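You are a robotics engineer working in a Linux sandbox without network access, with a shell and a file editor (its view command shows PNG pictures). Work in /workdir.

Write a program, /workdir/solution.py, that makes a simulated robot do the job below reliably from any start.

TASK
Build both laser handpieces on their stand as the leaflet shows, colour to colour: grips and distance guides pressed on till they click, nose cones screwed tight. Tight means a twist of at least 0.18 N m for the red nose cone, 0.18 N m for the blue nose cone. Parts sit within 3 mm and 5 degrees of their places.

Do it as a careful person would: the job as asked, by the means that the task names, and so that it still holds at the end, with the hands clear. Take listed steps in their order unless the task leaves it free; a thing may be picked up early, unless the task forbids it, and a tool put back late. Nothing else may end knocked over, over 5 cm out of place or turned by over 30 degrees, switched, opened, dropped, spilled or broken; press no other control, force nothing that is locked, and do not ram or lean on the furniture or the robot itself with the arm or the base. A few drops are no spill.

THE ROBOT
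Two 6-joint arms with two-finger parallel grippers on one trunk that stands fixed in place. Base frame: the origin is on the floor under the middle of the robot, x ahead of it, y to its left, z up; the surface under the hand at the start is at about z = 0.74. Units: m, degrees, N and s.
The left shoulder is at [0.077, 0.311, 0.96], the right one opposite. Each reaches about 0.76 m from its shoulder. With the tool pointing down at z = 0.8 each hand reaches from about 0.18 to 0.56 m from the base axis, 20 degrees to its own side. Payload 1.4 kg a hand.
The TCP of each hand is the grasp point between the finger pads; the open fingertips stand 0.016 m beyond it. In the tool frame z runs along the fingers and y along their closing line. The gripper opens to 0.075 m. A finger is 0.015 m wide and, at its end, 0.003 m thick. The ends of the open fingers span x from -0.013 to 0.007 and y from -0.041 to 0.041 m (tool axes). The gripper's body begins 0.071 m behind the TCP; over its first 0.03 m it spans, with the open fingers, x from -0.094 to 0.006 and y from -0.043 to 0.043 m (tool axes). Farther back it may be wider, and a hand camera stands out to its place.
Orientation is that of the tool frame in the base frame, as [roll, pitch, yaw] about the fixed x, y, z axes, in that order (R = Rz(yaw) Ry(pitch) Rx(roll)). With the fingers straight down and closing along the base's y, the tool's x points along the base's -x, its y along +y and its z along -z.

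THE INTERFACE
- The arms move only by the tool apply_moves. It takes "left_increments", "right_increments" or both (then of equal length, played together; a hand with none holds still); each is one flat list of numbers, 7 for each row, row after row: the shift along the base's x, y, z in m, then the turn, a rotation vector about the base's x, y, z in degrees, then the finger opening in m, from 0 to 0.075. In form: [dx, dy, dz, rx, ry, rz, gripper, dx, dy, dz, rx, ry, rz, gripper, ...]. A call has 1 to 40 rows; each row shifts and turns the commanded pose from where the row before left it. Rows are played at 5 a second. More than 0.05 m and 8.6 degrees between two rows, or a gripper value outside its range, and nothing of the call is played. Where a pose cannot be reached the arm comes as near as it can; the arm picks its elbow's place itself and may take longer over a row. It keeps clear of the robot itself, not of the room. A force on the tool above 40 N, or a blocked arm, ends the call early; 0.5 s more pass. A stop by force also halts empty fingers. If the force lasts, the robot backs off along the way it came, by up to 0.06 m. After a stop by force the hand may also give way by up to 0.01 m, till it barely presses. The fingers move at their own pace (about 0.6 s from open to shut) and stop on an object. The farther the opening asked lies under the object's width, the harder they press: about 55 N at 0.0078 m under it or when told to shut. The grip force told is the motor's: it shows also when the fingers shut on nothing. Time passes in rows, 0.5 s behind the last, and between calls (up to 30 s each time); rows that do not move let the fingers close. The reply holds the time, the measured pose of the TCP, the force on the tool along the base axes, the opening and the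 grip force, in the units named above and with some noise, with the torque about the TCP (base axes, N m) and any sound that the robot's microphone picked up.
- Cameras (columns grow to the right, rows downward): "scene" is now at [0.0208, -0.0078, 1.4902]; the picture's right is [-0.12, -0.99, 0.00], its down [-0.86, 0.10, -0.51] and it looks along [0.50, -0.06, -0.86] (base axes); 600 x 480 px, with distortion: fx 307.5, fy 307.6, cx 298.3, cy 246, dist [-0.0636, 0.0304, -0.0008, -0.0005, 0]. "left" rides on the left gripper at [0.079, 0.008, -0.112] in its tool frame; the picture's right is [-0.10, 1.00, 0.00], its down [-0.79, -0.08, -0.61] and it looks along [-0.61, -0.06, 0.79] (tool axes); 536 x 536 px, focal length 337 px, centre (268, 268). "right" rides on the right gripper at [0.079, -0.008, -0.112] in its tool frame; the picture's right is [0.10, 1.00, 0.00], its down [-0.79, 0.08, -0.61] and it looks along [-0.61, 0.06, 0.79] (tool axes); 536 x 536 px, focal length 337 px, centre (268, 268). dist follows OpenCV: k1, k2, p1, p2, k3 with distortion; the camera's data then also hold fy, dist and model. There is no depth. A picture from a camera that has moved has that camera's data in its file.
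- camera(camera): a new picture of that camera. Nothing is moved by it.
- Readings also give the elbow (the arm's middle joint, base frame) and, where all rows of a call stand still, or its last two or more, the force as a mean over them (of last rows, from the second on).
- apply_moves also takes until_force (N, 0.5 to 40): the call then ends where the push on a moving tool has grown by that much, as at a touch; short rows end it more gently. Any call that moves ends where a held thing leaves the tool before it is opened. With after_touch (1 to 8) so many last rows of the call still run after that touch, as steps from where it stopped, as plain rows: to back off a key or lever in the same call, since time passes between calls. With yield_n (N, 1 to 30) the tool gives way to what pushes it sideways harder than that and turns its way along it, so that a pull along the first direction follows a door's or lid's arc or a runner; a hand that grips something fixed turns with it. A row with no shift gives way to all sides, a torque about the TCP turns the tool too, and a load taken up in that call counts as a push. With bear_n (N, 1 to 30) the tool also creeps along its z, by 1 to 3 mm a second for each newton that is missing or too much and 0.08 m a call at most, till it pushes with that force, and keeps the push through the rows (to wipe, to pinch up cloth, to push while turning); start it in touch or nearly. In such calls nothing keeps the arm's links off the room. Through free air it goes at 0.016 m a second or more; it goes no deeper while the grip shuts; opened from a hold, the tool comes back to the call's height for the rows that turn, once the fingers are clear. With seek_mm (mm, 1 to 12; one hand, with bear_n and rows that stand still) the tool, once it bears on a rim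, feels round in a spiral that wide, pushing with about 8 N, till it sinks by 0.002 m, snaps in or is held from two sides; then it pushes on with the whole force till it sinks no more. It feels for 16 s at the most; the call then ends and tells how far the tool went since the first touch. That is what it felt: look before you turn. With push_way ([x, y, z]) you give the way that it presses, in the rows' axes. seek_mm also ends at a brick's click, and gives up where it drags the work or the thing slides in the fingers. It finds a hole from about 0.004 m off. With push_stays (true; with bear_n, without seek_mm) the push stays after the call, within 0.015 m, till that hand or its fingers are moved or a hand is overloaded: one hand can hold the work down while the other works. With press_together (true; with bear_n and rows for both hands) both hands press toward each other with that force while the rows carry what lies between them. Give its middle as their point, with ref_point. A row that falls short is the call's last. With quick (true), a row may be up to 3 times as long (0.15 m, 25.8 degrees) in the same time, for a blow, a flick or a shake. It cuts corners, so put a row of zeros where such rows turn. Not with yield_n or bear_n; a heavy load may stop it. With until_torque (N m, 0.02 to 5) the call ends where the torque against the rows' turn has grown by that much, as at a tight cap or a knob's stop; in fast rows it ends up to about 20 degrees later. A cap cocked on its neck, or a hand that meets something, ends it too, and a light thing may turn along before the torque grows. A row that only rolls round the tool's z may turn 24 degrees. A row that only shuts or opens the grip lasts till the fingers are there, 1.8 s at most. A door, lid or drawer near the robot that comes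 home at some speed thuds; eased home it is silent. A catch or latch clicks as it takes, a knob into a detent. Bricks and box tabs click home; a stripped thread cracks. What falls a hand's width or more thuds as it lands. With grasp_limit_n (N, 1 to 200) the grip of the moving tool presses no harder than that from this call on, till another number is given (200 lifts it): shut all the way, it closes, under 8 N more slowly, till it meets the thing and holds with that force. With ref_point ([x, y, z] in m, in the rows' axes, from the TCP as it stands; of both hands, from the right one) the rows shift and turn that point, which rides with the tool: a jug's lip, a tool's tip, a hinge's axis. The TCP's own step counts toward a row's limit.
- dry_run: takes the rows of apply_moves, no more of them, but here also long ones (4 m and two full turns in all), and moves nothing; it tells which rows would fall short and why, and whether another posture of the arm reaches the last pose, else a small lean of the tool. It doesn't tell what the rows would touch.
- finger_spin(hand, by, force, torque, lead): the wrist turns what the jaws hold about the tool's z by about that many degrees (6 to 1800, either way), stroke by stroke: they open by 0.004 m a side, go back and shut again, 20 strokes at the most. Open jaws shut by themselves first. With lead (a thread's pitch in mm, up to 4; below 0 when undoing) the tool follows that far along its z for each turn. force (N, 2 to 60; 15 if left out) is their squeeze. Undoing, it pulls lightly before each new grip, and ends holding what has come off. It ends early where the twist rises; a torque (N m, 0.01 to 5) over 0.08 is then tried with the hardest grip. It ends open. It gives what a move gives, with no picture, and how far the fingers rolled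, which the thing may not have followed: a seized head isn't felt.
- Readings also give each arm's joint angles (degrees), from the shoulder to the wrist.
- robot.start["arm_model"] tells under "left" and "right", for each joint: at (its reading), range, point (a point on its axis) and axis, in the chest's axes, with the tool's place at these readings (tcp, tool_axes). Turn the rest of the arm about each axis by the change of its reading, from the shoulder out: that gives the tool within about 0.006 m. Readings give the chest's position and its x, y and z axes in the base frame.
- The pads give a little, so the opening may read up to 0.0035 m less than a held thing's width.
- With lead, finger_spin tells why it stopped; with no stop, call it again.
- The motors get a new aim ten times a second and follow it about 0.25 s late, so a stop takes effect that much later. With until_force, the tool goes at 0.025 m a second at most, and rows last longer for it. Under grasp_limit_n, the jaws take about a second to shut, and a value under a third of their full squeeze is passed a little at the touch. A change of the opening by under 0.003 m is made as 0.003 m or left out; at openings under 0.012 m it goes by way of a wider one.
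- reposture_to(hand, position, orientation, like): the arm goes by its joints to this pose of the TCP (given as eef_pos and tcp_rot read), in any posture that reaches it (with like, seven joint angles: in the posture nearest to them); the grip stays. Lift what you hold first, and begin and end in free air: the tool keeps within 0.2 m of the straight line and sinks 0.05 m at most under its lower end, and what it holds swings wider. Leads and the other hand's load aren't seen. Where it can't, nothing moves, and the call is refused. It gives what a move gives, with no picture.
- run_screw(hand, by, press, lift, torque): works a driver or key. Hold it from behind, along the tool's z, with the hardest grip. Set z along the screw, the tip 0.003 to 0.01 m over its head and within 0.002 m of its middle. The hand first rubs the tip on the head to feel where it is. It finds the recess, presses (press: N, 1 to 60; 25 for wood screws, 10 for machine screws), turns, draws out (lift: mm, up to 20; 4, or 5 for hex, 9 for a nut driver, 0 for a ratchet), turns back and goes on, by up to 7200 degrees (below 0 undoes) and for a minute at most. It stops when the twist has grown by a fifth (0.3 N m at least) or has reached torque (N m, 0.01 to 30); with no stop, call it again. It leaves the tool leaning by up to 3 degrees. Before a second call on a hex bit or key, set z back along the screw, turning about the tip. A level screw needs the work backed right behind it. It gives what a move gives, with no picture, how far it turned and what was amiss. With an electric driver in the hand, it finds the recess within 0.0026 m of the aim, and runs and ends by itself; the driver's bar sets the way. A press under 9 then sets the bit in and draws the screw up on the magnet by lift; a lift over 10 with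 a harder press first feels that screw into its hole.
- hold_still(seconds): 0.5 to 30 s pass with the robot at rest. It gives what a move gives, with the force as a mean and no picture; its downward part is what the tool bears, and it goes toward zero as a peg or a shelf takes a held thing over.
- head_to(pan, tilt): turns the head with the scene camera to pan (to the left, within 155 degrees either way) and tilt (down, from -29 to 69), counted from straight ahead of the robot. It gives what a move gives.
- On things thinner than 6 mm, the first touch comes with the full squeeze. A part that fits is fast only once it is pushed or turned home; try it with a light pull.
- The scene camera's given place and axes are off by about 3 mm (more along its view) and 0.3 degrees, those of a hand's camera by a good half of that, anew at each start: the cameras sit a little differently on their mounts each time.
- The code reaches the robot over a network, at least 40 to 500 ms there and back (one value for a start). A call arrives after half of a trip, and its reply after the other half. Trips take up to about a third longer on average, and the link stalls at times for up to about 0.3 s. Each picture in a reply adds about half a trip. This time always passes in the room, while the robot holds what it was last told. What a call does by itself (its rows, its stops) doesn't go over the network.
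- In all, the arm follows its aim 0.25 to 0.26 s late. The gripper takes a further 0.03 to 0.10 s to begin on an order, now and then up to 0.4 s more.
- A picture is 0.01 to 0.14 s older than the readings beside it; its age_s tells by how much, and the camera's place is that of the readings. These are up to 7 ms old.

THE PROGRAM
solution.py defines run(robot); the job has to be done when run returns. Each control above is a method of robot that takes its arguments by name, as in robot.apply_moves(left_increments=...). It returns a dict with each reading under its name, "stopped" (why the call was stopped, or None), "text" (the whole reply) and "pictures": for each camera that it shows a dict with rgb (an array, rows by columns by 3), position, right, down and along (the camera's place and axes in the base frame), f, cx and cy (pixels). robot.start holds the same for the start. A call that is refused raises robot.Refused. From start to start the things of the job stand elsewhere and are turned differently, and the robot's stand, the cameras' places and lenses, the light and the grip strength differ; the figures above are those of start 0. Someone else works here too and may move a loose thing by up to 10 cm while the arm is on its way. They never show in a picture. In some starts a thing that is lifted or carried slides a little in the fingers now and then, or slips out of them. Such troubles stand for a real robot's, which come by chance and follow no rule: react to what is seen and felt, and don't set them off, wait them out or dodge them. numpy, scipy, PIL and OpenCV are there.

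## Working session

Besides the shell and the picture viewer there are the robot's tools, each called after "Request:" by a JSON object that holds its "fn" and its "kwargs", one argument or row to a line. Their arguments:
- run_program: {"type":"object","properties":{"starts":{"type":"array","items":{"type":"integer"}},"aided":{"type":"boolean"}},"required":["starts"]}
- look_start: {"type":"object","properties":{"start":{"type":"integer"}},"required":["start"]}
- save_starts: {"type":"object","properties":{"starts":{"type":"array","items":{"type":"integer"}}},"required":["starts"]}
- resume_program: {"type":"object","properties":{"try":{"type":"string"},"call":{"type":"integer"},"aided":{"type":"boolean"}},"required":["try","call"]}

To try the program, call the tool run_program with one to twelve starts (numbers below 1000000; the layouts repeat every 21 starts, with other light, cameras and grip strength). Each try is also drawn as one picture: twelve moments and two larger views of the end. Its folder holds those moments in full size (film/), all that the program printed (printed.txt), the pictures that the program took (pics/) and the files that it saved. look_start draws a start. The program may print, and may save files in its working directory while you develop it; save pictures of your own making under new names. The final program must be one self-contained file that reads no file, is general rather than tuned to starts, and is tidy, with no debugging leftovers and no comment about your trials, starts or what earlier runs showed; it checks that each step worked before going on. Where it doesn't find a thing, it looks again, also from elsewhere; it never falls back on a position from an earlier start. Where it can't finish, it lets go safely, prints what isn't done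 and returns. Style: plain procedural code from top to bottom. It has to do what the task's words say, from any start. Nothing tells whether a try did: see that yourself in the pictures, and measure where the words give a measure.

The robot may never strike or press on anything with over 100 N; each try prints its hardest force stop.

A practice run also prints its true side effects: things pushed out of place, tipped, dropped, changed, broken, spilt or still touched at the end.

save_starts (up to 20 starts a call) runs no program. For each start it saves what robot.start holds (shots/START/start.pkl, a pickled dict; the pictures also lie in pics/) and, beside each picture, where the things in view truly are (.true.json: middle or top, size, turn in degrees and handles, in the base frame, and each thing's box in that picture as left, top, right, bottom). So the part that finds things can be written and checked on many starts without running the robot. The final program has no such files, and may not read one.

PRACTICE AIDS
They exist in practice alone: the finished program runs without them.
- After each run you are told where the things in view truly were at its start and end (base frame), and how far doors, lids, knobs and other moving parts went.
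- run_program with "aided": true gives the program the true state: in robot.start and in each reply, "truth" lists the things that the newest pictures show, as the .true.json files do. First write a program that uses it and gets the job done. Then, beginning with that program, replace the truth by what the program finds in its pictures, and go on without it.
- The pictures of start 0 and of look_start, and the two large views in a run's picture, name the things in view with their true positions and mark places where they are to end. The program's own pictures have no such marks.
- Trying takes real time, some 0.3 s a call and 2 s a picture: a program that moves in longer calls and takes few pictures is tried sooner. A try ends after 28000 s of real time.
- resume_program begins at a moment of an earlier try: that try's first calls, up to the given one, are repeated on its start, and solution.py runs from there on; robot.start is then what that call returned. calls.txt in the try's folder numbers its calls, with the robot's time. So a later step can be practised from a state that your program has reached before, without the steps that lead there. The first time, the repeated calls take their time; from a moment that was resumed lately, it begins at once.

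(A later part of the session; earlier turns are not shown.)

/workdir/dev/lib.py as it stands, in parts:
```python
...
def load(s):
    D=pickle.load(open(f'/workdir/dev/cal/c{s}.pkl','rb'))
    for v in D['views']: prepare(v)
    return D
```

```bash
cd /workdir && cat src/f_work.py; cat dev/full.py dev/exp.py dev/build.py
```

```text
# ---------------------------------------------------------------- handling a part

# For each step: what the part goes on; above that one's foot, the height of the rim and of the seat; the gap over the
# seat at which the part may be let go; and how high above its own foot it is held (mm).
FITS = {"grip": Record(base="ring", rim=26, seat=7.5, gap=10, hold=55, clicks=True),
        "focus": Record(base="grip", rim=97, seat=85.3, gap=4, hold=21, clicks=False),
        "cone": Record(base="grip", rim=97, seat=85, gap=9, hold=11, clicks=False),
        "tip": Record(base="cone", rim=52, seat=46, gap=2.8, hold=14.5, clicks=False),
        "guide": Record(base="cone", rim=52, seat=40, gap=7, hold=11, clicks=True)}


def wide(part, spare):
    """The opening that leaves `spare` metres on either side of a part."""
    return min(OPEN, 2 * (part.kind.girth * MM + spare))


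def plan(job, part, base):
    """The arm, the pitch and the headings with which to take a part and to put it on its base. None if there is none."""
    fit, options = FITS[part.name], []
    height = fit.hold * MM * UP
    for arm, pitch in itertools.product(job.arms.values(), range(15, 58, 5)):
        if part.foot[1] * SIDE[arm.hand] > -0.15:
            take = grasps(job, arm, part.foot + height, wide(part, 0.013), pitch, stack_at(job, part))[0]
            put = grasps(job, arm, base.foot + fit.seat * MM * UP + height, wide(part, 0.008), pitch, stack_at(job, base))[0]
            options.append((take[0] + put[0] + pitch / 15, arm, pitch, take[1], put[1]))
    best = min(options, key=lambda option: option[0])
    note('plan', best[0], best[1].hand, *best[2:])
    return best[1:] if best[0] < 18 else None


def holds(arm):
    """Whether the fingers are as wide as their part, and still at about the right spot of it."""
    part = arm.held
    slide = PAD - part.own - FITS[part.name].hold * MM * part.own_axis
    return (-0.0035 < arm.width - 2 * part.kind.radius * MM < 0.002
            and np.linalg.norm(slide) < 0.009 and abs(slide @ part.own_axis) < 0.0055)


def grab(job, arm, part):
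    """Shuts the fingers on a part and lifts it a little."""
    position, axes = tool_pose(arm)
    part.own, part.own_axis, part.last = axes.T @ (part.foot - position), axes.T @ part.axis, part.foot
    set_grip(job, arm, 0.0)
    part.own_axis, arm.held = unit(part.own_axis * [1, 0, 1]), part
    part.own[1] = 0.0
    return move(job, arm, position + 0.025 * UP, axes) and arm.width > 0.008


def pick(job, arm, part, yaw, pitch):
    axes, height = tool_axes(yaw, pitch), FITS[part.name].hold * MM
    arm.grip = wide(part, 0.013)
    above = max(0.035, part.kind.height * MM - height + 0.018)
    if not travel(job, arm, part.foot + (height + above) * UP - axes @ PAD, axes) or not see_loose(job, look(job, arm), part):
        return False
    if not move(job, arm, part.foot + (height + 0.01) * UP - axes @ PAD, axes) or not see_loose(job, look(job, arm), part):
        return False
    for lift in (0.006, 0.0025):
        nudge(job, arm, PAD, part.foot + (height + lift) * UP, axes)
    settle(job, arm, PAD, part.foot + height * UP, axes, 1.2 * MM)
    note('grasp', off_goal(arm, PAD, part.foot + height * UP) * 1000)
    return grab(job, arm, part) and see_held(arm, look(job, arm)) and holds(arm)


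def let_go(job, arm):
    """Opens the fingers and raises them clear of the part."""
    part, arm.held = arm.held, None
    position, axes = tool_pose(arm)
    part.foot = part.last = position + axes @ part.own
    part.axis = axes @ part.own_axis
    set_grip(job, arm, wide(part, 0.009))
    back_off(job, arm, part)


def back_off(job, arm, part):
    position, axes = tool_pose(arm)
    rise = max(part.foot[2] + part.kind.height * MM * part.axis[2] + 0.022 - (position + axes @ PAD)[2], 0.03)
    move(job, arm, position + rise * (UP - 0.3 * level(heading(-axes[:, 0]))), axes)


def upright(arm, yaw, pitch):
    """Tool axes near the given ones at which the held part stands upright."""
    axes = tool_axes(yaw, pitch)
    return turn(np.cross(axes @ arm.held.own_axis, UP)) @ axes


def press(job, arm, goal, axes, force):
    """Presses the held part straight down over the goal."""
    own = arm.held.own
    q = motors_for(arm, goal + off_goal(arm, own, goal)[2] * UP - axes @ own, axes)[0]
    send(job, arm, [q + lead_for(arm, q, -force * UP)], 0.012, rest=2)
    state(job, arm, own, goal, 'press%d' % force)


def lower(job, arm, top, axes):
    """Lowers the held part in small steps onto the point `top`, till it enters or stays on the rim."""
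    own, stalled = arm.held.own, 0
    off = off_goal(arm, own, top)
    for _ in range(16):
        aligned = np.linalg.norm(off[:2]) < 0.7 * MM + 0.15 * max(off[2], 0)
        height = off[2] - 3.5 * MM if aligned else max(off[2] - 2 * MM, min(off[2], 2 * MM))
        nudge(job, arm, own, top + height * UP, axes, 0.4)
        before, off = off, off_goal(arm, own, top)
        state(job, arm, own, top, 'down')
        stalled = stalled + 1 if off[2] < 1.5 * MM and before[2] - off[2] < 0.7 * MM else 0
        if off[2] < -1.5 * MM or stalled == 2 or not holds(arm):
            return


def feel_in(job, arm, top, depth, yaw):
    """Leans on the held part, then also rubs it about, till it has sunk by `depth`."""
    for down, rub in ((1.8, 0), (1.8, 0), (0, 1.0), (0, 1.5), (1.8, 2.0)):
        if off_goal(arm, arm.held.own, top)[2] < -depth or not holds(arm):
            return
        command = arm.command + lead_for(arm, arm.q, -down * UP)
        ways = [(0, 1), (1, 0), (0, -1), (-1, 0), (0, 1), (0, -1)] * (rub > 0)
        pushes = [rub * (4 * out * level(yaw) + 1.3 * left * level(yaw + 90)) for out, left in ways]
        send(job, arm, [command + lead_for(arm, arm.q, push) for push in pushes] + [command], 0.005, rest=1)
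        state(job, arm, arm.held.own, top, 'feel%.1f' % rub)


def insert(job, arm, base, yaw, pitch):
    """Brings the held part over its base and works it in. Tells whether it is in, and has clicked if it should."""
    part, fit = arm.held, FITS[arm.held.name]
    axes = upright(arm, yaw, pitch)
    if not travel(job, arm, base.foot + (fit.rim + 28) * MM * UP - axes @ part.own, axes):
        return False
    job.clicks = 0
    for radial in (0.0, 0.0, 1.0, -1.0, 0.0):
        for _ in range(2):
            top = base.foot + fit.rim * MM * UP
            nudge(job, arm, part.own, top + np.clip(off_goal(arm, part.own, top)[2] - 0.006, 0.008, 0.022) * UP, axes, 0.5)
        view = look(job, arm)
        if not (see_held(arm, view) and holds(arm)):
            return False
        see_stack(job, view, base)
        axes, top = upright(arm, yaw, pitch), base.foot + fit.rim * MM * UP + radial * MM * level(yaw)
        depth = (fit.rim - fit.seat - fit.gap + 1) * MM
        lower(job, arm, top, axes)
        feel_in(job, arm, top, depth, yaw)
        if not holds(arm):
            return False
        if off_goal(arm, part.own, top)[2] < -depth + 1.5 * MM:
            force = 5
            press(job, arm, top, axes, force)
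            while fit.clicks and not job.clicks and force < 32 and holds(arm):
                force += 3
                press(job, arm, top, axes, force)
            for force in [*range(force - 9, 1, -9), 1]:
                press(job, arm, top, axes, force)
            part.foot = top + off_goal(arm, part.own, top)
            if job.clicks if fit.clicks else see_gap(job, look(job, arm), part, base) < fit.gap * MM:
                return True
        press(job, arm, top, axes, 0)
        move(job, arm, top + 0.02 * UP - axes @ part.own, axes, 0.005)
    return False


# ---------------------------------------------------------------- screwing

def strokes(job, point, skip):
    """The arm, the pitch and the headings, in clockwise order, of the longest stroke that can be made round a point."""
    options = []
    for arm, pitch in itertools.product(job.arms.values(), range(15, 56, 5)):
        run, near = [], np.linalg.norm(tool_pose(arm)[0] - point) < 0.15
        for yaw in heading(point - arm.points[0]) + np.arange(66, -67, -6):
            axes = tool_axes(yaw, pitch)
            position = point - axes @ PAD
            free = motors_for(arm, position, axes, arm.home)[1] > 5 and clearance(job, arm, position, axes, 0.056, skip) > 0.014
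            run = run + [yaw] if free else []
            options.append((len(run) - pitch / 6 + 3 * near, arm, pitch, run))
    return max(options, key=lambda option: option[0])[1:]


def swing(job, arm, point, poses, **options):
    """Turns the hand round the point between its fingertips."""
    way = [arm.q]
    for axes in poses:
        way.append(motors_for(arm, point - axes @ PAD, axes, way[-1])[0])
    return follow(job, arm, way[1:], **options)


def screw(job, cone, base):
    """Turns the cone down its thread, stroke by stroke, till a new stroke meets the full twist at once."""
    arm, pitch, yaws = strokes(job, base.foot + 0.096 * UP, stack_at(job, base))
    poses, turned, stops = [tool_axes(yaw, pitch) for yaw in yaws], 0.0, 0
    note('strokes', arm.hand, pitch, yaws[0], yaws[-1], tru(job, cone), tru(job, base))
    arm.grip, axes = 0.06, poses[len(poses) // 2]
    if not (park(job, job.arms[OTHER[arm.hand]]) and travel(job, arm, base.foot + 0.16 * UP - axes @ PAD, axes)):
        return False
    see_stack(job, look(job, arm), base)
    move(job, arm, base.foot + 0.102 * UP - axes @ PAD, axes)
    see_stack(job, look(job, arm), base)
    limit = 0.12
    for _ in range(60):
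        point = base.foot + (101 - min(turned / 180, 6)) * MM * UP
        swing(job, arm, point, [axes for _, axes in between(point, tool_pose(arm)[1], point, poses[0], 1)])
        settle(job, arm, PAD, point, poses[0], 2 * MM)
        set_grip(job, arm, 0.0)
        start, gripped = tool_pose(arm)[1], abs(arm.width - 2 * cone.kind.radius * MM) < 0.004
        swing(job, arm, point, poses[1:], force=3, until_torque=limit)
        angle = -np.degrees(turn_of(tool_pose(arm)[1] @ start.T))[2]
        turned, stops = turned + angle, (stops + 1) * bool(job.reply["stopped"] and gripped)
        note('stroke', limit, angle, turned, job.reply[arm.hand + "_ft_torque"][2], arm.width * 1000, tru(job, cone), tru(job, base))
        set_grip(job, arm, 0.054)
        if limit < 0.3 and stops and turned > 1040:
            limit, stops = 0.36, 0
        if stops >= 2 and angle < 12 and limit > 0.3 or turned > 1800:
            break
    back_off(job, arm, cone)
    return see_gap(job, look(job, arm), cone, base) < 3 * MM and stops >= 2


# ---------------------------------------------------------------- setting a part down

def put_down(job, arm):
    """Sets the held part on a free spot of the table: upright if the hand can turn it so, else on its side."""
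    part, options = arm.held, []
    taken = np.array(job.taken + [middle(other) for other in placed(job, part)])
    spots = [np.array([x, SIDE[arm.hand] * y, job.table]) for x in (0.36, 0.32) for y in (0.1, 0.16, 0.22, 0.28, 0.36)]
    spots.sort(key=lambda spot: -min(np.linalg.norm((taken - spot)[:, :2], axis=1).min(), 0.11) + 0.01 * spot[1] ** 2)
    for spot, swing_, pitch in itertools.product(spots[:2], (0, 40, -40, 80, -80), range(-40, 66, 3)):
        axes = tool_axes(heading(spot - arm.points[0]) + swing_, pitch)
        axis = axes @ part.own_axis
        tilt = np.degrees(np.arccos(np.clip(axis[2], -1, 1)))
        foot = spot + MM * (part.kind.radius * np.sin(np.radians(tilt)) + part.kind.height * max(0, -axis[2])) * UP
        position = foot - axes @ part.own
        if motors_for(arm, position, axes, arm.home)[1] > 5 and clearance(job, arm, position, axes, wide(part, 0.009)) > 0:
            options.append(((tilt if tilt < 14 else 20 + abs(tilt - 90)) + abs(swing_) / 40, position, axes))
    if options:
        _, position, axes = min(options, key=lambda option: option[0])
        note('put down', position * 1000, axes @ part.own_axis)
        if travel(job, arm, position + 0.03 * UP, axes) and move(job, arm, position + 0.004 * UP, axes, 0.005):
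            press(job, arm, position + axes @ part.own, axes, 3)
            press(job, arm, position + axes @ part.own, axes, 3)
    let_go(job, arm)
    part.foot = None


def rid(job, arm):
    """Frees the hand after a step that failed."""
    part = arm.held
    if part is not None and arm.width > 0.008:
        put_down(job, arm)
    elif part is not None:
        note('lost it')
        position, axes = tool_pose(arm)
        arm.held, part.foot, part.last = None, None, position + axes @ PAD
        move(job, arm, position + 0.04 * UP, axes)
        set_grip(job, arm, OPEN)


# ---------------------------------------------------------------- the job

def mount(job, part, base):
    """Puts one part on its base, trying anew after a mishap. Tells whether it sits there, fastened."""
    note('=====', part.name, part.colour)
    job.tag = part.name
    for _ in range(8):
        for lost in [other for other in job.parts if other.foot is None]:
            if not look_for(job, lost):
                return False
        how = plan(job, part, base)
        if how is None:
            return False
        arm, pitch, take_yaw, put_yaw = how
        if not all(check_loose(job, view) for view in overview(job, arm, part.foot)):
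            continue
        if not (park(job, job.arms[OTHER[arm.hand]]) and pick(job, arm, part, take_yaw, pitch)
                and insert(job, arm, base, put_yaw, pitch)):
            rid(job, arm)
            continue
        let_go(job, arm)
        part.foot, part.axis, part.mounted = base.foot + FITS[part.name].seat * MM * UP, UP, True
        gap = see_gap(job, look(job, arm), part, base)
        if part.name == "cone" and gap < 0.01:
            return screw(job, part, base)
        if FITS[part.name].clicks or gap < 2.5 * MM:
            return True
        part.foot, part.mounted = part.foot + gap * UP if gap < np.inf else None, False
    return False


def make_job(robot):
    job = Record(robot=robot, arms={hand: make_arm(robot.start, hand) for hand in HANDS}, table=0.74, taken=[], clicks=0)
    job.parts = [Record(name=name, kind=kind, colour="gold" if name == "tip" else colour, foot=None, axis=UP,
                        last=np.array([0.5, 0.0, job.table]), mounted=name == "ring")
                 for name, kind in KINDS.items() for colour in ("red", "blue")]
    return job
def run(robot):
    job=begin(robot)
    try:
        for name,fit in FITS.items():
            arm=job.arms['left' if name in('grip','cone') else 'right']
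            for c in sorted(('red','blue'),key=lambda c:-np.linalg.norm(part_of(job,'ring',c).foot-arm.points[0])):
                part=next((p for p in job.parts if p.name==name and p.colour in(c,'gold') and not p.mounted),None)
                if not mount(job,part,part_of(job,fit.base,c)):
                    print('FAILED');job.robot.camera(camera='scene');return
                save(job,name+c)
        for a in job.arms.values(): park(job,a)
        print('DONE')
    finally: dump(job);print(' '*2500)
import pickle,time,base64,zlib,copy
np.set_printoptions(precision=2,suppress=True,linewidth=220)
class Spy:
    def __init__(s,robot,n=0): s.r=robot;s.n=n;s.start=robot.start;s.Refused=robot.Refused;s.T={}
    def __getattr__(s,k):
        f=getattr(s.r,k)
        def g(**o):
            r=f(**o);s.n+=1
            for t in r.get('truth',[]): s.T[t['name']+(str(int(t['centre'][2]>0.8)) if t['name']=='tip lens' else '')]=t
            ex=[x for x in r['text'].split('\n') if not x.startswith(('left_','right_','time','chest','head','left joints','right joints','truth'))] if k!='camera' else []
            if ex: print('   #%d'%s.n,' | '.join(ex)[:300])
            return r
        return g
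PICS=[]
_look=look
def look(job,arm):
    v=_look(job,arm);w=copy.copy(v);w.soft=w.tint=w.hidden=None;w.call=job.robot.n;w.tag=getattr(job,'tag','');w.held=copy.copy(arm.held);w.parts=[(p.name,p.colour,p.foot) for p in job.parts];w.T=copy.deepcopy(job.robot.T);PICS.append(w);return v
def save(job,name):
    r=job.robot;job.robot=None;rep=job.reply;job.reply={k:v for k,v in rep.items() if k not in('pictures','truth')}
    pickle.dump((r.n,job),open(f'ck_{name}.pkl','wb'));job.robot=r;print('checkpoint',name,r.n)
def dump(job): pickle.dump(dict(pics=PICS,arms=job.arms),open('log.pkl','wb'))
def begin(robot):
    if CK:
        n,job=pickle.loads(zlib.decompress(base64.b64decode(CK)));job.robot=Spy(robot,n)
        for p in job.parts: p.kind=KINDS[p.name]
        return job
    job=make_job(Spy(robot))
    views=[v for h in HANDS for v in survey(job,job.arms[h])]
    calibrate(job.arms,views)
    for p in job.parts: find(job,views,p)
    job.table=np.median([p.foot[2] for p in placed(job) if not p.mounted])-0.004;note('table',job.table*1000)
    for w,v in zip(PICS,views): w.eye,w.axes,w.tool,w.tool_axes=v.eye,v.axes,v.tool,v.tool_axes
    save(job,'found')
    return job
def state(job,a,own=None,goal=None,tag=''):
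    p,r=tool_pose(a);rep=job.reply;h=a.hand;F=tool_axes(heading(p-a.points[0]),0)@np.diag([-1,1,-1])
    e='' if own is None else F.T@(p+r@own-goal)*1000
    tilt='' if a.held is None else np.degrees(F.T@(r@a.held.own_axis))[:2].round(1)
    print(' ',tag,'e',e,'t',tilt,'F',(F.T@rep[h+'_contact_force']).round(1),'w %.1f'%(a.width*1000))
def note(*a): print(*['%.2f'%x if isinstance(x,(float,np.floating)) else x for x in a])
def tru(job,p):
    n={'grip':'%s handpiece grip','cone':'%s nose cone','focus':'%s focus lens','guide':'%s distance guide'}
    t=job.robot.T.get('tip lens1' if p.name=='tip' else n[p.name]%p.colour)
    return t and (t['centre'][:2],t['yaw'],t['tilt'],t['foot_top_z'])
import sys,glob,base64,zlib
ck=base64.b64encode(zlib.compress(open(sys.argv[2],'rb').read())).decode() if len(sys.argv)>2 else ''
s=''.join(open(f).read() for f in sorted(glob.glob('/workdir/src/[a-y]_*.py')))+f'\nCK={ck!r}\n'+open('/workdir/dev/exp.py').read()+open(sys.argv[1]).read()
open('/workdir/solution.py','w').write(s);compile(s,'s','exec')
```

```bash
cd /workdir && ls; ls runs 2>/dev/null | tail -20; ls /tmp/*.py; cat /tmp/sum.py /tmp/tips.py /tmp/v2.py; cat dev/lib.py dev/lay.py
```

```text
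dev
pics
runs
shots
solution.py
src
start0
022_start3
023_start3
024_start0
024_start15
024_start3
024_start6
025_start6
026_start6
027_start100
027_start101
027_start102
027_start103
027_start104
027_start105
027_start106
027_start107
027_start108
027_start109
027_start110
027_start111
/tmp/a.py
/tmp/body.py
/tmp/cal8.py
/tmp/common.py
/tmp/e_work_v1.py
/tmp/g.py
/tmp/hm.py
/tmp/r.py
/tmp/sum.py
/tmp/t.py
/tmp/tip.py
/tmp/tips.py
/tmp/v.py
/tmp/v2.py
import sys,glob,re
for d in sorted(glob.glob(f'/workdir/runs/{sys.argv[1]}_start*')):
    L=open(d+'/printed.txt').read().split('\n');out=[];cur=''
    for l in L:
        l=re.sub(' +',' ',l).strip()
        if l.startswith('====='): cur=l[6:];n=0
        if l.startswith('plan'):
            n+=1
            if n>1: out.append(f'{cur}: replan{n}')
        if l.startswith(('lost','put down','FAILED','DONE','Trace','stand')) or (l.startswith('find') and cur): out.append(f'{cur}: {l[:90]}')
        if l.startswith('#') and 'torque grew' not in l and not l.endswith('heard: snap'): out.append(f'{cur}: {l[:110]}')
    print(d[-12:]);print('   '+'\n   '.join(out[:int(sys.argv[2]) if len(sys.argv)>2 else 14]))
import glob,re,sys
for d in sorted(glob.glob(f'/workdir/runs/{sys.argv[1]}_start*')):
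    L=open(d+'/printed.txt').read().split('\n');out=[];on=False;last=None
    for l in L:
        l=re.sub(' +',' ',l).strip().replace('[ ','[')
        if l.startswith('====='):
            on=sys.argv[2] in l
            if on: out.append('\n  ')
        if not on: continue
        m=re.match(r'(\S+) e \[(\S+) (\S+) (\S+?) ?\]',l)
        if m and m[1]=='down': last=m
        elif last: out.append('| dn(%.1f %.1f %.1f)'%tuple(float(x) for x in last.groups()[1:]));last=None
        if m and m[1].startswith('feel'): out.append('%.1f'%float(m[4]))
        if m and m[1]=='press1': out.append('P%.1f'%float(m[4]))
        if l.startswith('gap'): out.append('g'+l.split(']')[0].split()[-1])
        if l.startswith('plan'): out.append(l.split()[2][0]+l.split()[3])
        if l.startswith('put'): out.append('PUT')
    print(d[-3:],' '.join(out)[:900])
exec(open('/workdir/dev/lib.py').read())
ims=[]
for a in sys.argv[1:]:
    run,idx=a.split(':')
    L=pickle.load(open(glob.glob('/workdir/runs/'+run)[0]+'/log.pkl','rb'));print(run,len(L['pics']))
    for i in idx.split(','):
        v=L['pics'][int(i)];im=v.rgb[...,::-1].copy();cv2.putText(im,f'{run} {i} c{v.call} {v.tag}',(5,20),0,0.6,(0,255,255),2);ims.append(im)
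sheet(ims,c=3)
import pickle,time,sys,glob,json
exec(''.join(open(f).read() for f in sorted(glob.glob('/workdir/src/[a-y]_*.py'))))
def note(*a): print(*a)
np.set_printoptions(precision=2,suppress=True,linewidth=220)
if 'hand_mask' not in globals():
  def hand_mask(view):
    m=np.zeros(view.rgb.shape[:2],np.uint8)
    pts=np.array([(25,385),(180,220),(192,230),(192,420),(275,420),(275,375),(368,372),(352,205),(536,360),(536,536),(90,536)])
    if view.hand=='right': pts[:,0]=536-pts[:,0]
    a=np.array([(0,420),(25,385),(180,222),(192,230),(192,420),(275,420),(275,375),(372,372),(352,205),(536,360),(536,536),(0,536)])
    if view.hand=='right': a[:,0]=536-a[:,0]
    cv2.fillPoly(m,[a],1); return m>0
def rect(view,foot,rmax=24,h0=-6,h1=60,k=10,axis=UP):
    w=unit(np.cross(axis,view.eye-foot))
    r,h=np.meshgrid(np.arange(-rmax,rmax,1/k),np.arange(h1,h0,-1/k))
    px=project(view,foot+MM*(r[...,None]*w+h[...,None]*axis)).astype(np.float32)
    im=cv2.remap(view.rgb,px,None,cv2.INTER_CUBIC)
    im=np.uint8(255*(im/255.)**0.7)[...,::-1].copy()
    for x in range(-20,21,5):
        for y in range(0,h1,5): cv2.circle(im,(int((x+rmax)*k),int((h1-y)*k)),2 if x%10==0 and y%10==0 else 1,(0,255,0),-1)
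    for y in range(0,h1,10): cv2.putText(im,str(y),(0,int((h1-y)*k)),0,0.4,(0,255,255))
    return im
def overlay(view,edges,colour,foot,axis=UP,size=130,k=3,mid=0.02):
    c=project(view,foot+mid*axis)
    M=np.array([[-k,0,k*(c[0]+size/2)],[0,-k,k*(c[1]+size/2)]])
    im=cv2.warpAffine(view.rgb[...,::-1],M,(size*k,size*k),flags=cv2.INTER_CUBIC)
    im=np.uint8(255*(im/255.)**0.8)
    pts,n,off,cl,num=edge_offsets(view,edges,colour,foot,axis,2.0)
    for p,nn,o,w in zip(project(view,pts),n,off,cl):
        q=M@np.r_[p,1];cv2.circle(im,tuple((q*16).round().astype(int)),16,(0,255,0) if w>0.4 and abs(o)<1 else (255,0,255),-1,cv2.LINE_AA,4)
    return im
def sheet(ims,name='/tmp/m.png',c=4):
    h=max(i.shape[0] for i in ims);w=max(i.shape[1] for i in ims)
    ims=[np.pad(i,((0,h-i.shape[0]),(0,w-i.shape[1]),(0,0))) for i in ims]
    c=min(c,len(ims))
    while len(ims)%c: ims.append(ims[0]*0)
    cv2.imwrite(name,np.vstack([np.hstack(ims[i:i+c]) for i in range(0,len(ims),c)]))
NAMES={'grip':'%s handpiece grip','cone':'%s nose cone','focus':'%s focus lens','guide':'%s distance guide'}
def true_feet(T):
    out={}
    for k,n in NAMES.items():
        for c in('red','blue'):
            if n%c in T: t=T[n%c];out[k,c]=np.r_[t['centre'][:2],t['foot_top_z'][0]]
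    for n in('tip lens','tip lens2'):
        if n in T: out[n,'gold']=np.r_[T[n]['centre'][:2],T[n]['foot_top_z'][0]]
    t=T['handpiece stand']
    for c,k in(('blue',1),('red',-1)): out['ring',c]=np.r_[t['centre'][:2],0.758]+k*0.058*level(t['yaw'])
    return out
def load(s):
    D=pickle.load(open(f'/workdir/dev/cal/c{s}.pkl','rb'))
    for v in D['views']: prepare(v)
    return D
def layout(s):
    S=pickle.load(open(f'/workdir/shots/{s}/start.pkl','rb'));T={}
    for s2 in (s,s+21,s+42):
        for f in sorted(glob.glob(f'/workdir/shots/{s2}/**/*.true.json',recursive=True),key=lambda f:'scene' not in f):
            j=json.load(open(f));j=j if isinstance(j,list) else j.get('things',j)
            for t in j:
                n=t['name']
                if n=='tip lens' and n in T and np.linalg.norm(np.subtract(T[n]['centre'],t['centre']))>0.02: n+='2'
                T.setdefault(n,t)
    job=Record(arms={h:make_arm(S,h) for h in HANDS},parts=[],T=T,table=0.74,taken=[])
    for (n,c),f in true_feet(T).items():
        n='tip' if n.startswith('tip') else n
        job.parts.append(Record(name=n,kind=KINDS[n],colour=c,foot=f,axis=UP))
    return job
```

View /workdir/start0/pics/000_scene.png

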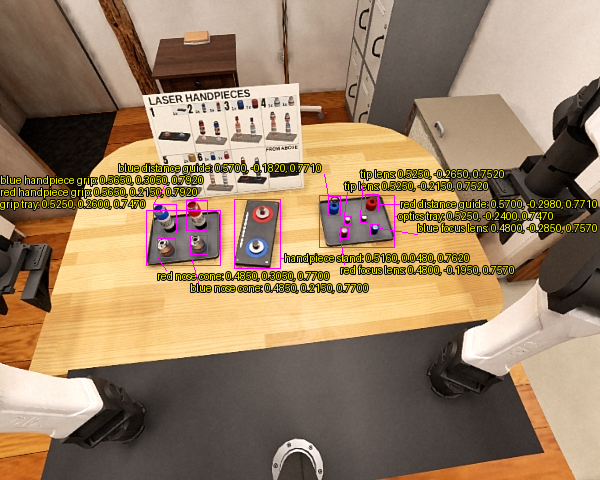

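```bash
cd /workdir && python3 - <<'E'
import re
s=open('/tmp/sum.py').read()
s=s.replace("and 'torque grew' not in l","and 'torque grew' not in l and 'stops so far' not in l")
open('/tmp/sum.py','w').write(s)
E
python3 /tmp/sum.py 027 12; python3 /tmp/tips.py 027 tip
```

```text
027_start100
   focus blue: put down [ 315.99 -103.49 772.88] [-0.01 -0.01 1. ]
   focus blue: find focus blue [ 311.62 -106.59 742.61] [0. 0. 1.] 0.75 319.19
   focus blue: replan2
   focus blue: put down [ 355.71 -221.41 773.25] [0.01 0. 1. ]
   focus blue: find focus blue [ 349.96 -226.15 741.92] [0. 0. 1.] 0.77 325.05
   focus blue: replan3
   focus blue: put down [ 356.54 -359.61 772.73] [ 0.02 -0.01 1. ]
   focus blue: find focus blue [ 350.38 -360.97 741.63] [0. 0. 1.] 0.75 315.25
   focus blue: replan4
   focus blue: put down [ 357.81 -161.26 774.04] [-0. 0. 1.]
   focus blue: find focus blue [ 350.1 -168.97 742.22] [0. 0. 1.] 0.76 320.12
   focus blue: replan5
027_start101
   cone blue: #419 left hand out of reach, approached as far as the arm can: row 1 (row 1: the arm can't take that pose from
   guide red: DONE
027_start102
   cone red: #266 left hand out of reach, approached as far as the arm can: row 1 (row 1: the arm can't take that pose from
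   guide blue: DONE
027_start103
   guide red: DONE
027_start104
   guide red: DONE
027_start105
   guide blue: DONE
027_start106
   tip gold: find tip gold [ 554.31 -251.47 744.61] [0. 0. 1.] 0.86 229.02
   tip gold: replan2
   guide blue: put down [ 346.49 -108.82 761.46] [0. 0. 1.]
   guide blue: #529 right hand out of reach, approached as far as the arm can: row 11 (row 11: the arm would meet the robot's
   guide blue: #530 right hand out of reach, approached as far as the arm can: row 1 (row 1: the arm would meet the robot's b
   guide blue: #552 left hand out of reach, approached as far as the arm can: row 10 (row 10: the arm would meet the robot's 
   guide blue: FAILED
027_start107
   cone blue: find cone blue [547.42 204.42 748.14] [0. 0. 1.] 0.85 388.64
   cone blue: replan2
   cone blue: #229 left hand out of reach, approached as far as the arm can: row 1 (row 1: the arm can't take that pose from
   guide red: DONE
027_start108
   guide blue: put down [ 346.22 -109.18 753.22] [0.02 0.01 1. ]
   guide blue: #510 right hand out of reach, approached as far as the arm can: row 1 (row 1: the arm can't take that pose fro
   guide blue: find guide blue [ 351.38 -107.4 739.51] [0. 0. 1.] 0.56 197.69
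   guide blue: replan2
   guide blue: put down [308.78 108.74 740.23] [-0.01 0. 1. ]
   guide blue: #569 left hand out of reach, approached as far as the arm can: row 9 (row 9: the arm would meet the robot's bo
   guide blue: #593 right hand out of reach, approached as far as the arm can: row 9 (row 9: the arm would meet the robot's b
   guide blue: FAILED
027_start109
   tip gold: put down [362.39 -98.75 761.73] [ 0. -0. 1.]
   tip gold: #485 right hand out of reach, approached as far as the arm can: row 11 (row 11: the arm would meet the robot's
   tip gold: #486 right hand out of reach, approached as far as the arm can: row 1 (row 1: the arm would meet the robot's b
   tip gold: #506 left hand out of reach, approached as far as the arm can: row 10 (row 10: the arm would meet the robot's 
   tip gold: FAILED
027_start110
   tip gold: put down [349.94 280.87 763.99] [ 0. -0. 1.]
   tip gold: #519 left hand out of reach, approached as far as the arm can: row 8 (row 8: the arm would meet the robot's bo
   tip gold: #520 left hand out of reach, approached as far as the arm can: row 1 (row 1: the arm would meet the robot's bo
   tip gold: #521 left hand out of reach, approached as far as the arm can: row 2 (row 2: the arm would meet the robot's bo
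   tip gold: #549 right hand out of reach, approached as far as the arm can: row 16 (row 16: the arm would meet the robot's
   tip gold: #550 right hand out of reach, approached as far as the arm can: row 1 (row 1: the arm would meet the robot's b
   tip gold: FAILED
027_start111
   guide blue: DONE
100 
101 
   r45 | dn(-0.1 0.4 -5.2) P-5.9 g0.38 g0.12 
   r40 | dn(0.8 -0.5 0.6) 0.1 -0.6 -0.6 -1.3 -6.9 P-6.2 g-0.26 g-0.12
102 
   r45 | dn(0.6 -0.5 2.3) 1.8 1.1 0.9 -3.2 -5.1 P-4.2 g0.82 g-0.08 
   r35 | dn(1.1 0.4 -0.9) -0.8 -1.2 -1.2 -2.2 -6.5 P-5.2 g2.59 g-0.58
103 
   r50 | dn(1.3 -0.2 -0.7) -1.8 -7.4 P-6.0 g0.12 g-0. 
   r40 | dn(0.2 -0.0 1.1) 0.2 -0.3 -0.3 -0.7 -1.2 | dn(0.8 -0.9 -0.0) -0.7 -1.5 -1.5 -1.3 -1.8 | dn(1.6 -0.1 0.1) -0.8 -1.6 -1.9 -2.0 -6.8 P-5.7 g0.57 g-0.15
104 
   r50 | dn(0.7 0.0 -0.2) -1.6 -5.2 P-6.7 g0.18 g-0.24 
   r40 | dn(1.5 -0.0 -2.2) -6.3 P-6.4 g0.86 g-0.53
105 
   r50 | dn(0.8 0.2 0.2) -0.7 -1.1 -5.1 P-3.8 g1.75 g0.16 
   r40 | dn(1.3 0.4 1.4) 0.0 -0.5 -0.6 -0.7 -4.4 P-3.4 g2.83 | dn(3.3 -0.2 -3.7) -4.1 -5.0 P-4.5 g2.54 g0.25
106 
   r45 r40 | dn(-0.1 0.5 -0.0) -0.9 -1.4 -6.8 P-6.4 g0.55 g-0.42 
   r40 | dn(1.3 0.1 -0.9) -1.3 -1.9 -1.9 -2.0 -3.5 P-7.4 g-0.2 g-0.26
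107 
   r50 | dn(1.3 0.2 0.5) -0.1 -1.1 -1.3 -0.8 -6.4 P-5.3 g0.33 g-0.14 
   r35 | dn(1.5 -0.6 -0.8) -1.2 -1.6 -2.1 -2.1 -7.2 P-6.5 g-0.11 g-0.32
108 
   r40 | dn(0.5 -1.2 0.2) -0.1 -0.7 -0.7 -1.0 -1.6 | dn(0.9 0.1 0.0) -0.8 -1.2 -1.2 -1.3 -7.2 P-6.7 g-0.17 g-0.36 
   r40 | dn(0.6 -0.1 0.3) -0.6 -1.8 -3.5 -4.0 -6.8 P-6.0 g-0.14 g-0.26
109 
   r45 | dn(0.9 -0.5 0.7) -0.2 -0.7 -0.7 -0.8 -1.5 | dn(0.8 0.4 -4.4) P-4.5 g-0.16 g0.21 
   r40 | dn(1.0 0.2 1.4) 1.0 0.6 0.6 0.6 -0.1 PUT
110 
   l40 | dn(1.3 -0.0 -1.0) -1.5 -1.6 -3.0 -3.2 -3.5 P-1.6 g8.69 | dn(2.2 -0.2 -2.0) -2.7 -3.2 -3.4 -3.4 -3.7 P-2.0 g8.45 | dn(2.4 -0.3 -1.6) -2.3 -2.9 -2.7 -2.8 -3.2 P-1.3 g5.98 | dn(-0.1 -1.2 -0.8) -1.2 -1.5 -1.6 -2.8 -3.1 P-2.0 g6.08 | dn(3.1 -0.0 -1.8) -2.4 -2.8 -3.1 -3.0 -3.6 P-2.0 g6.07 PUT
111 
   r35 | dn(0.6 0.2 -0.8) -1.5 -2.3 -2.9 -3.4 -8.5 P-7.5 g-0.3 g0.02 
   r40 | dn(2.3 -0.2 -0.8) -1.9 -3.1 -4.0 -4.3 P-7.2 g-0.23 g0.06
```

```bash
cd /workdir && awk '/===== guide/{p=1} p' runs/027_start106/printed.txt | grep -v "there" | tr -s ' ' | cut -c1-200 | head -40; echo; awk '/===== guide/{p=1} p' runs/027_start108/printed.txt | grep -v "there" | tr -s ' ' | cut -c1-200 | head -30
```

```text
===== guide red
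plan 2.88 right 40 0.32 39.16
route 0.03
route 0.03
loose [ 0.07 -0.26 0.68] 0.90 0.77
loose [ 0.39 -0.42 -0.11] 0.65 0.65
grasp [-0.67 -0.92 0.34]
held [-1.62 0.11 0.22] -0.41 0.87 9
route 0.02
held [-0.27 0.06 0.39] 0.13 0.85 9
stack cone [ 0.19 -1.05 -0.08] 0.81 113.44
 down e [ 1.55 -0.67 18.1 ] t [0.7 0.1] F [1.4 0.1 0.6] w 31.6
 down e [-2.79 -0.73 8.32] t [1.7 0.1] F [3.5 0.3 0.4] w 31.6
 down e [-1.23 -0.2 4.79] t [ 1.2 -0. ] F [ 5.4 -0.9 0.4] w 31.6
 down e [-0.63 0.14 0.9 ] t [ 0.7 -0.1] F [3.8 1.2 1.1] w 31.6
 down e [ 0.33 -0.03 -1.17] t [ 0.5 -0.1] F [ 5.1 -0.2 0.3] w 31.6
 down e [ 1.02 -0.04 -1.73] t [ 0.3 -0.1] F [4.2 0.2 0.4] w 31.6
 feel0.0 e [ 0.23 -0.14 -8.53] t [ 0.2 -0.1] F [-2.8 -0.1 -2. ] w 31.3
 press5 e [ 0.82 -0.51 -12.48] t [-0.1 -0.1] F [-0.8 -0.7 3.8] w 31.3
 press8 e [ 1.16 -0.52 -13.42] t [-0.3 -0.1] F [ 1.7 1.1 10.5] w 31.3
 press11 e [ 0.83 -0.57 -14.54] t [-0.2 -0.1] F [-0.7 -1.1 11.8] w 31.3
 press14 e [ 0.46 -0.02 -15.43] t [-0.2 -0.1] F [-2.3 -0.1 15.7] w 31.3
 #486 heard: snap
 press17 e [ -0.38 -0.03 -17.33] t [-0.2 -0.1] F [-2.2 0.1 18.8] w 31.3
 press8 e [ 0.53 -0. -14.89] t [-0.5 -0.2] F [-5. 0.5 7.2] w 31.3
 press1 e [ 1.23 0.08 -13.11] t [-0.4 -0.2] F [-3.5 -0.4 -0.1] w 31.3
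stack cone [0.22 0.11 0.25] 0.94 87.59
gap [-0.13 -0.31 0.17] 0.90 ([0.51, 0.066], -49.0, 0, [0.893, 0.946])
checkpoint guidered 491
===== guide blue
plan 2.67 right 40 13.07 27.65
route 0.03
route 0.03
loose [ 0.22 -0.36 0.52] 0.87 0.77
loose [-0.06 -0.01 0.15] 0.74 0.74
grasp [ 0.8 -0.31 0.44]
held [-0.73 -0.09 5.28] 12.52 0.80 9
route 0.03
held [-1.22 -0.07 1.7 ] 0.21 0.76 9
put down [ 346.49 -108.82 761.46] [0. 0. 1.]

===== guide red
plan 2.67 right 40 5.81 48.42
route 0.03
route 0.03
loose [-0.2 -0.46 0.24] 0.85 0.77
loose [ 0.06 0.48 -0.07] 0.58 0.65
grasp [ 0.93 -0.17 0.16]
held [-1.15 0.11 0.88] 0.30 0.80 9
route 0.03
held [-0.16 0.05 0.23] -0.00 0.76 9
stack cone [-0.55 -0.28 -0.14] 0.82 114.12
 down e [ 0.79 -0.01 16.46] t [0.9 0.1] F [-1.2 -0.6 -0.8] w 31.3
 down e [-0.47 0.38 10.84] t [ 1.8 -0. ] F [-3.9 -0.3 -1.4] w 31.3
 down e [-0.5 0.37 9.18] t [ 2. -0.] F [-2.7 -0.8 -0.4] w 31.3
 down e [-0.59 0.36 6.96] t [ 2.2 -0. ] F [-2.9 -0.8 -0.2] w 31.3
 down e [-0.38 -0.19 -0.63] t [1.4 0.2] F [ 4.1 -0.7 -0.1] w 31.3
 down e [ 0.08 -0.19 -2.13] t [0.7 0.2] F [4.2 0.5 1.8] w 31.3
 feel0.0 e [-0.29 -0.46 -5.73] t [0.7 0.2] F [ 4.9 -0.5 1.1] w 31.3
 feel0.0 e [-0.64 -0.46 -7.91] t [0.8 0.2] F [0.3 0.3 0.5] w 31.3
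 press5 e [ 0.32 0.07 -11.72] t [-0.1 0.3] F [ 2.1 -0.8 6.9] w 31.3
 press8 e [ -0.06 0.26 -12.89] t [-0.6 0.2] F [ 0.3 -0.4 9.9] w 31.3
 press11 e [ -0.72 0.18 -14.4 ] t [-0.5 0.3] F [-3.5 -0. 10.9] w 31.3
 press14 e [ -1.09 0.38 -15.37] t [-0.4 0.3] F [-2.5 0.4 15.5] w 31.3
 #477 heard: snap
 press17 e [ -1.92 0.83 -17.26] t [-0.4 0.2] F [-5. -0.7 16.9] w 31.3
 press8 e [ -0.27 0.85 -14.36] t [-0.9 0.2] F [-1.2 -0.7 10.9] w 31.3
 press1 e [ 0.33 0.79 -12.17] t [-1.1 0.2] F [-2.5 -1.1 0.3] w 31.3
stack cone [ 0.08 -0.04 0.7 ] 0.88 82.09
gap [ 0.15 -0.19 0.07] 0.88 ([0.437, 0.124], -49.0, 0, [0.893, 0.946])
checkpoint guidered 482
```

```bash
cd /workdir && python3 - <<'E'
import glob,re
for d in sorted(glob.glob('runs/02[4-7]_start*')):
    out=[]
    for l in open(d+'/printed.txt'):
        l=re.sub(' +',' ',l).strip().replace('[ ','[').replace(' ]',']')
        if l.startswith('====='): cur=l[6:];k=0
        if l.startswith('grasp'): k=0
        if l.startswith('held'):
            k+=1
            v=[float(x) for x in l.split('[')[1].split(']')[0].split()];r=l.split(']')[1].split()
            if (v[0]**2+v[2]**2)**.5>2.2 or abs(float(r[0]))>3: out.append(f'{cur} #{k} {v} {r}')
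    print(d[5:]);[print('    ',o) for o in out]
E
awk '/===== guide blue/{p=1} p' runs/027_start108/printed.txt | grep -v "there" | tr -s ' ' | cut -c1-250 | head -40
```

```text
024_start0
     grip blue #1 [2.2, -0.17, 2.11] ['-0.06', '0.91']
     tip gold #1 [-2.09, 0.16, -1.92] ['-2.96', '0.91']
     tip gold #1 [0.63, 0.26, -1.14] ['-3.86', '0.97']
     tip gold #2 [1.09, -0.06, -2.07] ['3.07', '0.95']
024_start15
024_start3
     tip gold #1 [1.79, 0.18, -1.57] ['0.12', '1.00']
     tip gold #2 [-0.56, 0.03, 0.37] ['-4.70', '0.91']
024_start6
     cone blue #1 [-2.91, -0.21, 0.81] ['-1.41', '0.70']
     tip gold #2 [-0.09, -0.16, -0.98] ['-3.91', '0.88']
     tip gold #1 [-1.49, 0.19, 1.79] ['1.37', '0.95']
025_start6
026_start6
027_start100
     focus blue #4 [13.98, 0.19, 20.66] ['14.12', '0.38', '105']
     focus blue #1 [-2.43, 0.34, 0.56] ['-0.32', '0.52', '9']
     focus blue #4 [7.2, -0.05, 11.52] ['14.26', '0.37', '105']
027_start101
     grip blue #1 [-2.26, 0.28, -1.44] ['-0.53', '0.78', '9']
     focus blue #1 [-1.25, 0.08, 1.98] ['-0.66', '0.76', '9']
     focus red #1 [-2.77, 0.05, 0.8] ['-0.71', '0.82', '9']
     cone blue #1 [-2.38, -0.08, 0.53] ['-1.48', '0.87', '9']
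     tip gold #1 [-2.34, 0.15, 2.86] ['0.79', '0.96', '9']
     guide blue #1 [-0.06, -0.09, 3.97] ['6.60', '0.85', '9']
027_start102
     focus red #1 [-0.69, 0.3, 0.76] ['4.70', '0.68', '9']
     focus red #2 [0.84, 0.0, -0.69] ['3.63', '0.81', '9']
     tip gold #1 [0.62, 0.1, -3.55] ['-1.30', '0.96', '9']
     tip gold #1 [-3.33, 0.27, 2.69] ['0.17', '0.96', '9']
     guide red #1 [-0.63, 0.05, 2.9] ['6.94', '0.83', '9']
     guide blue #1 [-3.55, 0.08, -0.19] ['-1.26', '0.75', '9']
027_start103
     cone blue #1 [-2.32, -0.11, 0.26] ['-1.07', '0.65', '9']
     guide blue #1 [-3.4, 0.09, 2.15] ['0.91', '0.82', '9']
027_start104
     grip red #1 [-2.2, 0.02, -1.95] ['-0.74', '0.86', '9']
     focus blue #2 [1.44, 0.13, -2.07] ['2.20', '0.78', '9']
     tip gold #1 [-0.89, 0.17, 2.09] ['0.48', '0.82', '9']
     tip gold #1 [-1.73, 0.21, 2.01] ['1.01', '0.97', '9']
027_start105
     grip blue #1 [-3.88, -0.01, -3.59] ['-0.81', '0.89', '9']
     cone red #1 [-4.15, -0.14, 0.73] ['-1.44', '0.88', '9']
     tip gold #1 [-1.98, 0.07, -1.47] ['-0.97', '0.92', '9']
     guide red #1 [-0.58, 0.18, 2.4] ['5.96', '0.90', '9']
     guide blue #1 [-1.85, 0.2, -1.27] ['-1.04', '0.67', '9']
027_start106
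     grip red #2 [0.54, -0.28, 3.0] ['-0.67', '0.84', '9']
     cone blue #1 [-2.65, -0.16, 0.74] ['-3.04', '0.58', '9']
     cone red #1 [-3.4, -0.09, -1.81] ['-0.92', '0.91', '9']
     tip gold #1 [-0.91, 0.16, 3.75] ['0.96', '0.97', '9']
     tip gold #1 [-1.84, 0.14, 2.58] ['1.19', '0.97', '9']
     guide blue #1 [-0.73, -0.09, 5.28] ['12.52', '0.80', '9']
027_start107
     grip blue #1 [-2.08, -0.39, -1.46] ['-0.53', '0.80', '9']
     grip red #1 [-4.32, -0.64, -3.49] ['-1.06', '0.91', '9']
     tip gold #1 [-1.92, -0.03, 4.37] ['0.70', '0.92', '9']
     tip gold #2 [1.81, 0.27, -4.51] ['1.35', '0.92', '9']
     tip gold #2 [-1.9, 0.11, 4.37] ['0.88', '0.91', '9']
027_start108
     grip red #1 [-1.62, -0.39, -1.6] ['-0.43', '0.88', '9']
     guide blue #1 [-4.73, -0.0, -2.43] ['21.21', '0.58', '105']
     guide blue #2 [-2.81, -0.0, 3.18] ['0.69', '0.67', '9']
     guide blue #2 [-14.14, 0.02, -10.31] ['19.25', '0.52', '105']
027_start109
     grip red #1 [-1.98, -0.55, -0.97] ['-0.30', '0.87', '9']
     grip blue #1 [-3.14, 0.05, -3.13] ['-0.61', '0.88', '9']
     cone blue #1 [-2.76, -0.14, -0.61] ['-0.77', '0.92', '9']
     tip gold #1 [-0.39, 0.01, -2.4] ['-1.72', '0.92', '9']
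     tip gold #2 [-1.72, 0.14, 4.19] ['2.07', '0.93', '9']
     tip gold #3 [0.81, 0.04, -2.8] ['-1.33', '0.95', '9']
     tip gold #1 [-3.23, 0.31, 3.35] ['1.06', '0.95', '9']
     tip gold #2 [6.41, -0.11, -9.82] ['1.34', '0.90', '9']
027_start110
     grip blue #1 [-1.83, -0.55, -2.21] ['-0.83', '0.81', '9']
     focus blue #1 [0.69, 0.15, 0.26] ['3.53', '0.72', '9']
     focus red #1 [-2.44, -0.24, -1.43] ['0.09', '0.78', '9']
     cone blue #1 [-2.57, -0.16, -1.79] ['-1.54', '0.92', '9']
     cone red #1 [-2.37, -0.13, -1.64] ['-1.30', '0.92', '9']
     tip gold #1 [-3.04, -0.18, 1.04] ['0.80', '0.99', '9']
027_start111
     grip red #1 [-2.43, -0.24, -1.44] ['-1.17', '0.80', '9']
     cone blue #1 [-2.38, -0.18, 1.76] ['-0.96', '0.71', '9']
     tip gold #1 [-2.62, 0.21, 2.31] ['0.15', '0.92', '9']
===== guide blue
plan 1.74 right 25 18.30 37.58
route 0.02
route 0.03
loose [ 0.19 -0.2 0.4 ] 0.78 0.77
loose [-0.15 -0.08 -0.2 ] 0.70 0.77
grasp [ 0.03 -0.07 0.76]
held [-4.73 -0. -2.43] 21.21 0.58 105
route 0.03
held [-2.81 -0. 3.18] 0.69 0.67 9
put down [ 346.22 -109.18 753.22] [0.02 0.01 1. ]
route 0.03
 press3 e [-1.27 -1.71 9.94] t [0.6 0.5] F [-0.4 -0.4 4.2] w 31.3
 press3 e [-1.28 -1.71 9.85] t [0.6 0.5] F [-0.4 0.3 3.8] w 31.3
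 #510 right hand out of reach, approached as far as the arm can: row 1 (row 1: the arm can't take that pose from this posture; short by 0.0 m and 3.0 degrees)
route 0.11
route 0.13
route 0.14
route 0.12
route 0.13
route 0.14
route 0.15
route 0.13
find guide blue [ 351.38 -107.4 739.51] [0. 0. 1.] 0.56 197.69
plan 1.67 left 25 -54.42 -35.63
route 0.09
route 0.05
route 0.03
loose [ 2.29 1.29 -0.02] 0.58 0.62
loose [-1.42 -0.85 -0.42] 0.55 0.61
grasp [-0.17 0.66 0.62]
held [-0.81 -0.11 0.01] -0.79 0.62 9
route 0.03
held [-14.14 0.02 -10.31] 19.25 0.52 105
put down [308.78 108.74 740.23] [-0.01 0. 1. ]
route 0.02
 press3 e [ 5.41 0.99 19.88] t [-1.8 0.1] F [0.6 1.2 0. ] w 31.3
 press3 e [ 5.09 0.99 19.94] t [-1.6 0.1] F [0.7 0.1 0.3] w 31.3
route 0.08
route 0.09
```

```bash
cd /workdir && cat > /tmp/ls.py <<'E'
exec(open('/workdir/dev/lib.py').read())
L=pickle.load(open(glob.glob('/workdir/runs/'+sys.argv[1])[0]+'/log.pkl','rb'))
print(' '.join(f"{i}:{v.tag[:2]}{'' if v.held is None else '*'+v.held.colour[0]}" for i,v in enumerate(L['pics'])))
E
python3 /tmp/ls.py 027_start108; python3 /tmp/ls.py 027_start100;python3 /tmp/ls.py 027_start106; python3 /tmp/ls.py 027_start110
```

```text
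0: 1: 2: 3: 4: 5: 6: 7: 8: 9: 10: 11: 12: 13: 14:gr 15:gr 16:gr 17:gr*b 18:gr*b 19:gr 20:gr 21:gr 22:gr 23:gr*r 24:gr*r 25:gr 26:fo 27:fo 28:fo 29:fo*r 30:fo*r 31:fo*r 32:fo 33:fo 34:fo 35:fo 36:fo*b 37:fo*b 38:fo*b 39:fo 40:co 41:co 42:co 43:co*b 44:co*b 45:co*b 46:co 47:co 48:co 49:co 50:co 51:co 52:co 53:co*r 54:co*r 55:co*r 56:co 57:co 58:co 59:co 60:ti 61:ti 62:ti 63:ti*g 64:ti*g 65:ti*g 66:ti*g 67:ti 68:ti 69:ti 70:ti 71:ti*g 72:ti*g 73:ti*g 74:ti 75:gu 76:gu 77:gu 78:gu*r 79:gu*r 80:gu 81:gu 82:gu 83:gu 84:gu*b 85:gu*b 86:gu 87:gu 88:gu 89:gu 90:gu 91:gu 92:gu 93:gu 94:gu 95:gu 96:gu 97:gu*b 98:gu*b 99:gu 100:gu 101:gu 102:gu 103:gu 104:gu 105:gu 106:gu 107:gu 108:gu 109:gu 110:gu 111:gu 112:gu 113:gu 114:gu 115:gu 116:gu 117:gu 118:gu 119:gu 120:gu 121:gu
0: 1: 2: 3: 4: 5: 6: 7: 8: 9: 10: 11: 12: 13: 14:gr 15:gr 16:gr 17:gr*b 18:gr*b 19:gr 20:gr 21:gr 22:gr 23:gr*r 24:gr*r 25:gr 26:fo 27:fo 28:fo 29:fo*b 30:fo*b 31:fo*b 32:fo*b 33:fo*b 34:fo*b 35:fo 36:fo 37:fo 38:fo 39:fo 40:fo 41:fo 42:fo*b 43:fo*b 44:fo*b 45:fo*b 46:fo*b 47:fo*b 48:fo*b 49:fo*b 50:fo*b 51:fo*b 52:fo*b 53:fo 54:fo 55:fo 56:fo 57:fo 58:fo 59:fo 60:fo*b 61:fo*b 62:fo*b 63:fo*b 64:fo*b 65:fo*b 66:fo 67:fo 68:fo 69:fo 70:fo 71:fo 72:fo 73:fo*b 74:fo*b 75:fo*b 76:fo*b 77:fo*b 78:fo*b 79:fo*b 80:fo*b 81:fo*b 82:fo*b 83:fo*b 84:fo 85:fo 86:fo 87:fo 88:fo 89:fo 90:fo 91:fo*b 92:fo*b 93:fo*b 94:fo*b 95:fo*b 96:fo*b 97:fo*b 98:fo*b 99:fo*b 100:fo*b 101:fo 102:fo 103:fo 104:fo 105:fo 106:fo 107:fo 108:fo 109:fo 110:fo 111:fo 112:fo 113:fo 114:fo 115:fo 116:fo 117:fo
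0: 1: 2: 3: 4: 5: 6: 7: 8: 9: 10: 11: 12: 13: 14:gr 15:gr 16:gr 17:gr*b 18:gr*b 19:gr 20:gr 21:gr 22:gr 23:gr*r 24:gr*r 25:gr 26:fo 27:fo 28:fo 29:fo*r 30:fo*r 31:fo*r 32:fo 33:fo 34:fo 35:fo 36:fo*b 37:fo*b 38:fo*b 39:fo 40:co 41:co 42:co 43:co*b 44:co*b 45:co*b 46:co 47:co 48:co 49:co 50:co 51:co 52:co 53:co*r 54:co*r 55:co*r 56:co 57:co 58:co 59:co 60:ti 61:ti 62:ti 63:ti 64:ti 65:ti 66:ti 67:ti 68:ti*g 69:ti*g 70:ti*g 71:ti 72:ti 73:ti 74:ti 75:ti*g 76:ti*g 77:ti*g 78:ti 79:gu 80:gu 81:gu 82:gu*r 83:gu*r 84:gu 85:gu 86:gu 87:gu 88:gu*b 89:gu*b 90:gu 91:gu 92:gu 93:gu 94:gu 95:gu 96:gu 97:gu 98:gu 99:gu 100:gu 101:gu 102:gu 103:gu 104:gu 105:gu 106:gu 107:gu 108:gu
0: 1: 2: 3: 4: 5: 6: 7: 8: 9: 10: 11: 12: 13: 14:gr 15:gr 16:gr 17:gr*b 18:gr*b 19:gr 20:gr 21:gr 22:gr 23:gr*r 24:gr*r 25:gr 26:fo 27:fo 28:fo 29:fo*b 30:fo*b 31:fo*b 32:fo*b 33:fo 34:fo 35:fo 36:fo 37:fo*r 38:fo*r 39:fo*r 40:fo 41:co 42:co 43:co 44:co*b 45:co*b 46:co*b 47:co 48:co 49:co 50:co 51:co 52:co 53:co 54:co*r 55:co*r 56:co*r 57:co 58:co 59:co 60:co 61:ti 62:ti 63:ti 64:ti*g 65:ti*g 66:ti*g 67:ti*g 68:ti*g 69:ti*g 70:ti*g 71:ti*g 72:ti*g 73:ti*g 74:ti*g 75:ti 76:ti 77:ti 78:ti 79:ti 80:ti 81:ti 82:ti 83:ti 84:ti 85:ti 86:ti 87:ti 88:ti 89:ti 90:ti 91:ti 92:ti 93:ti 94:ti
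```

```bash
cd /workdir && python3 /tmp/v2.py 027_start108:83,84,85 027_start100:31 027_start106:88 027_start110:66
```

```text
027_start108 122
027_start100 118
027_start106 109
027_start110 95
```

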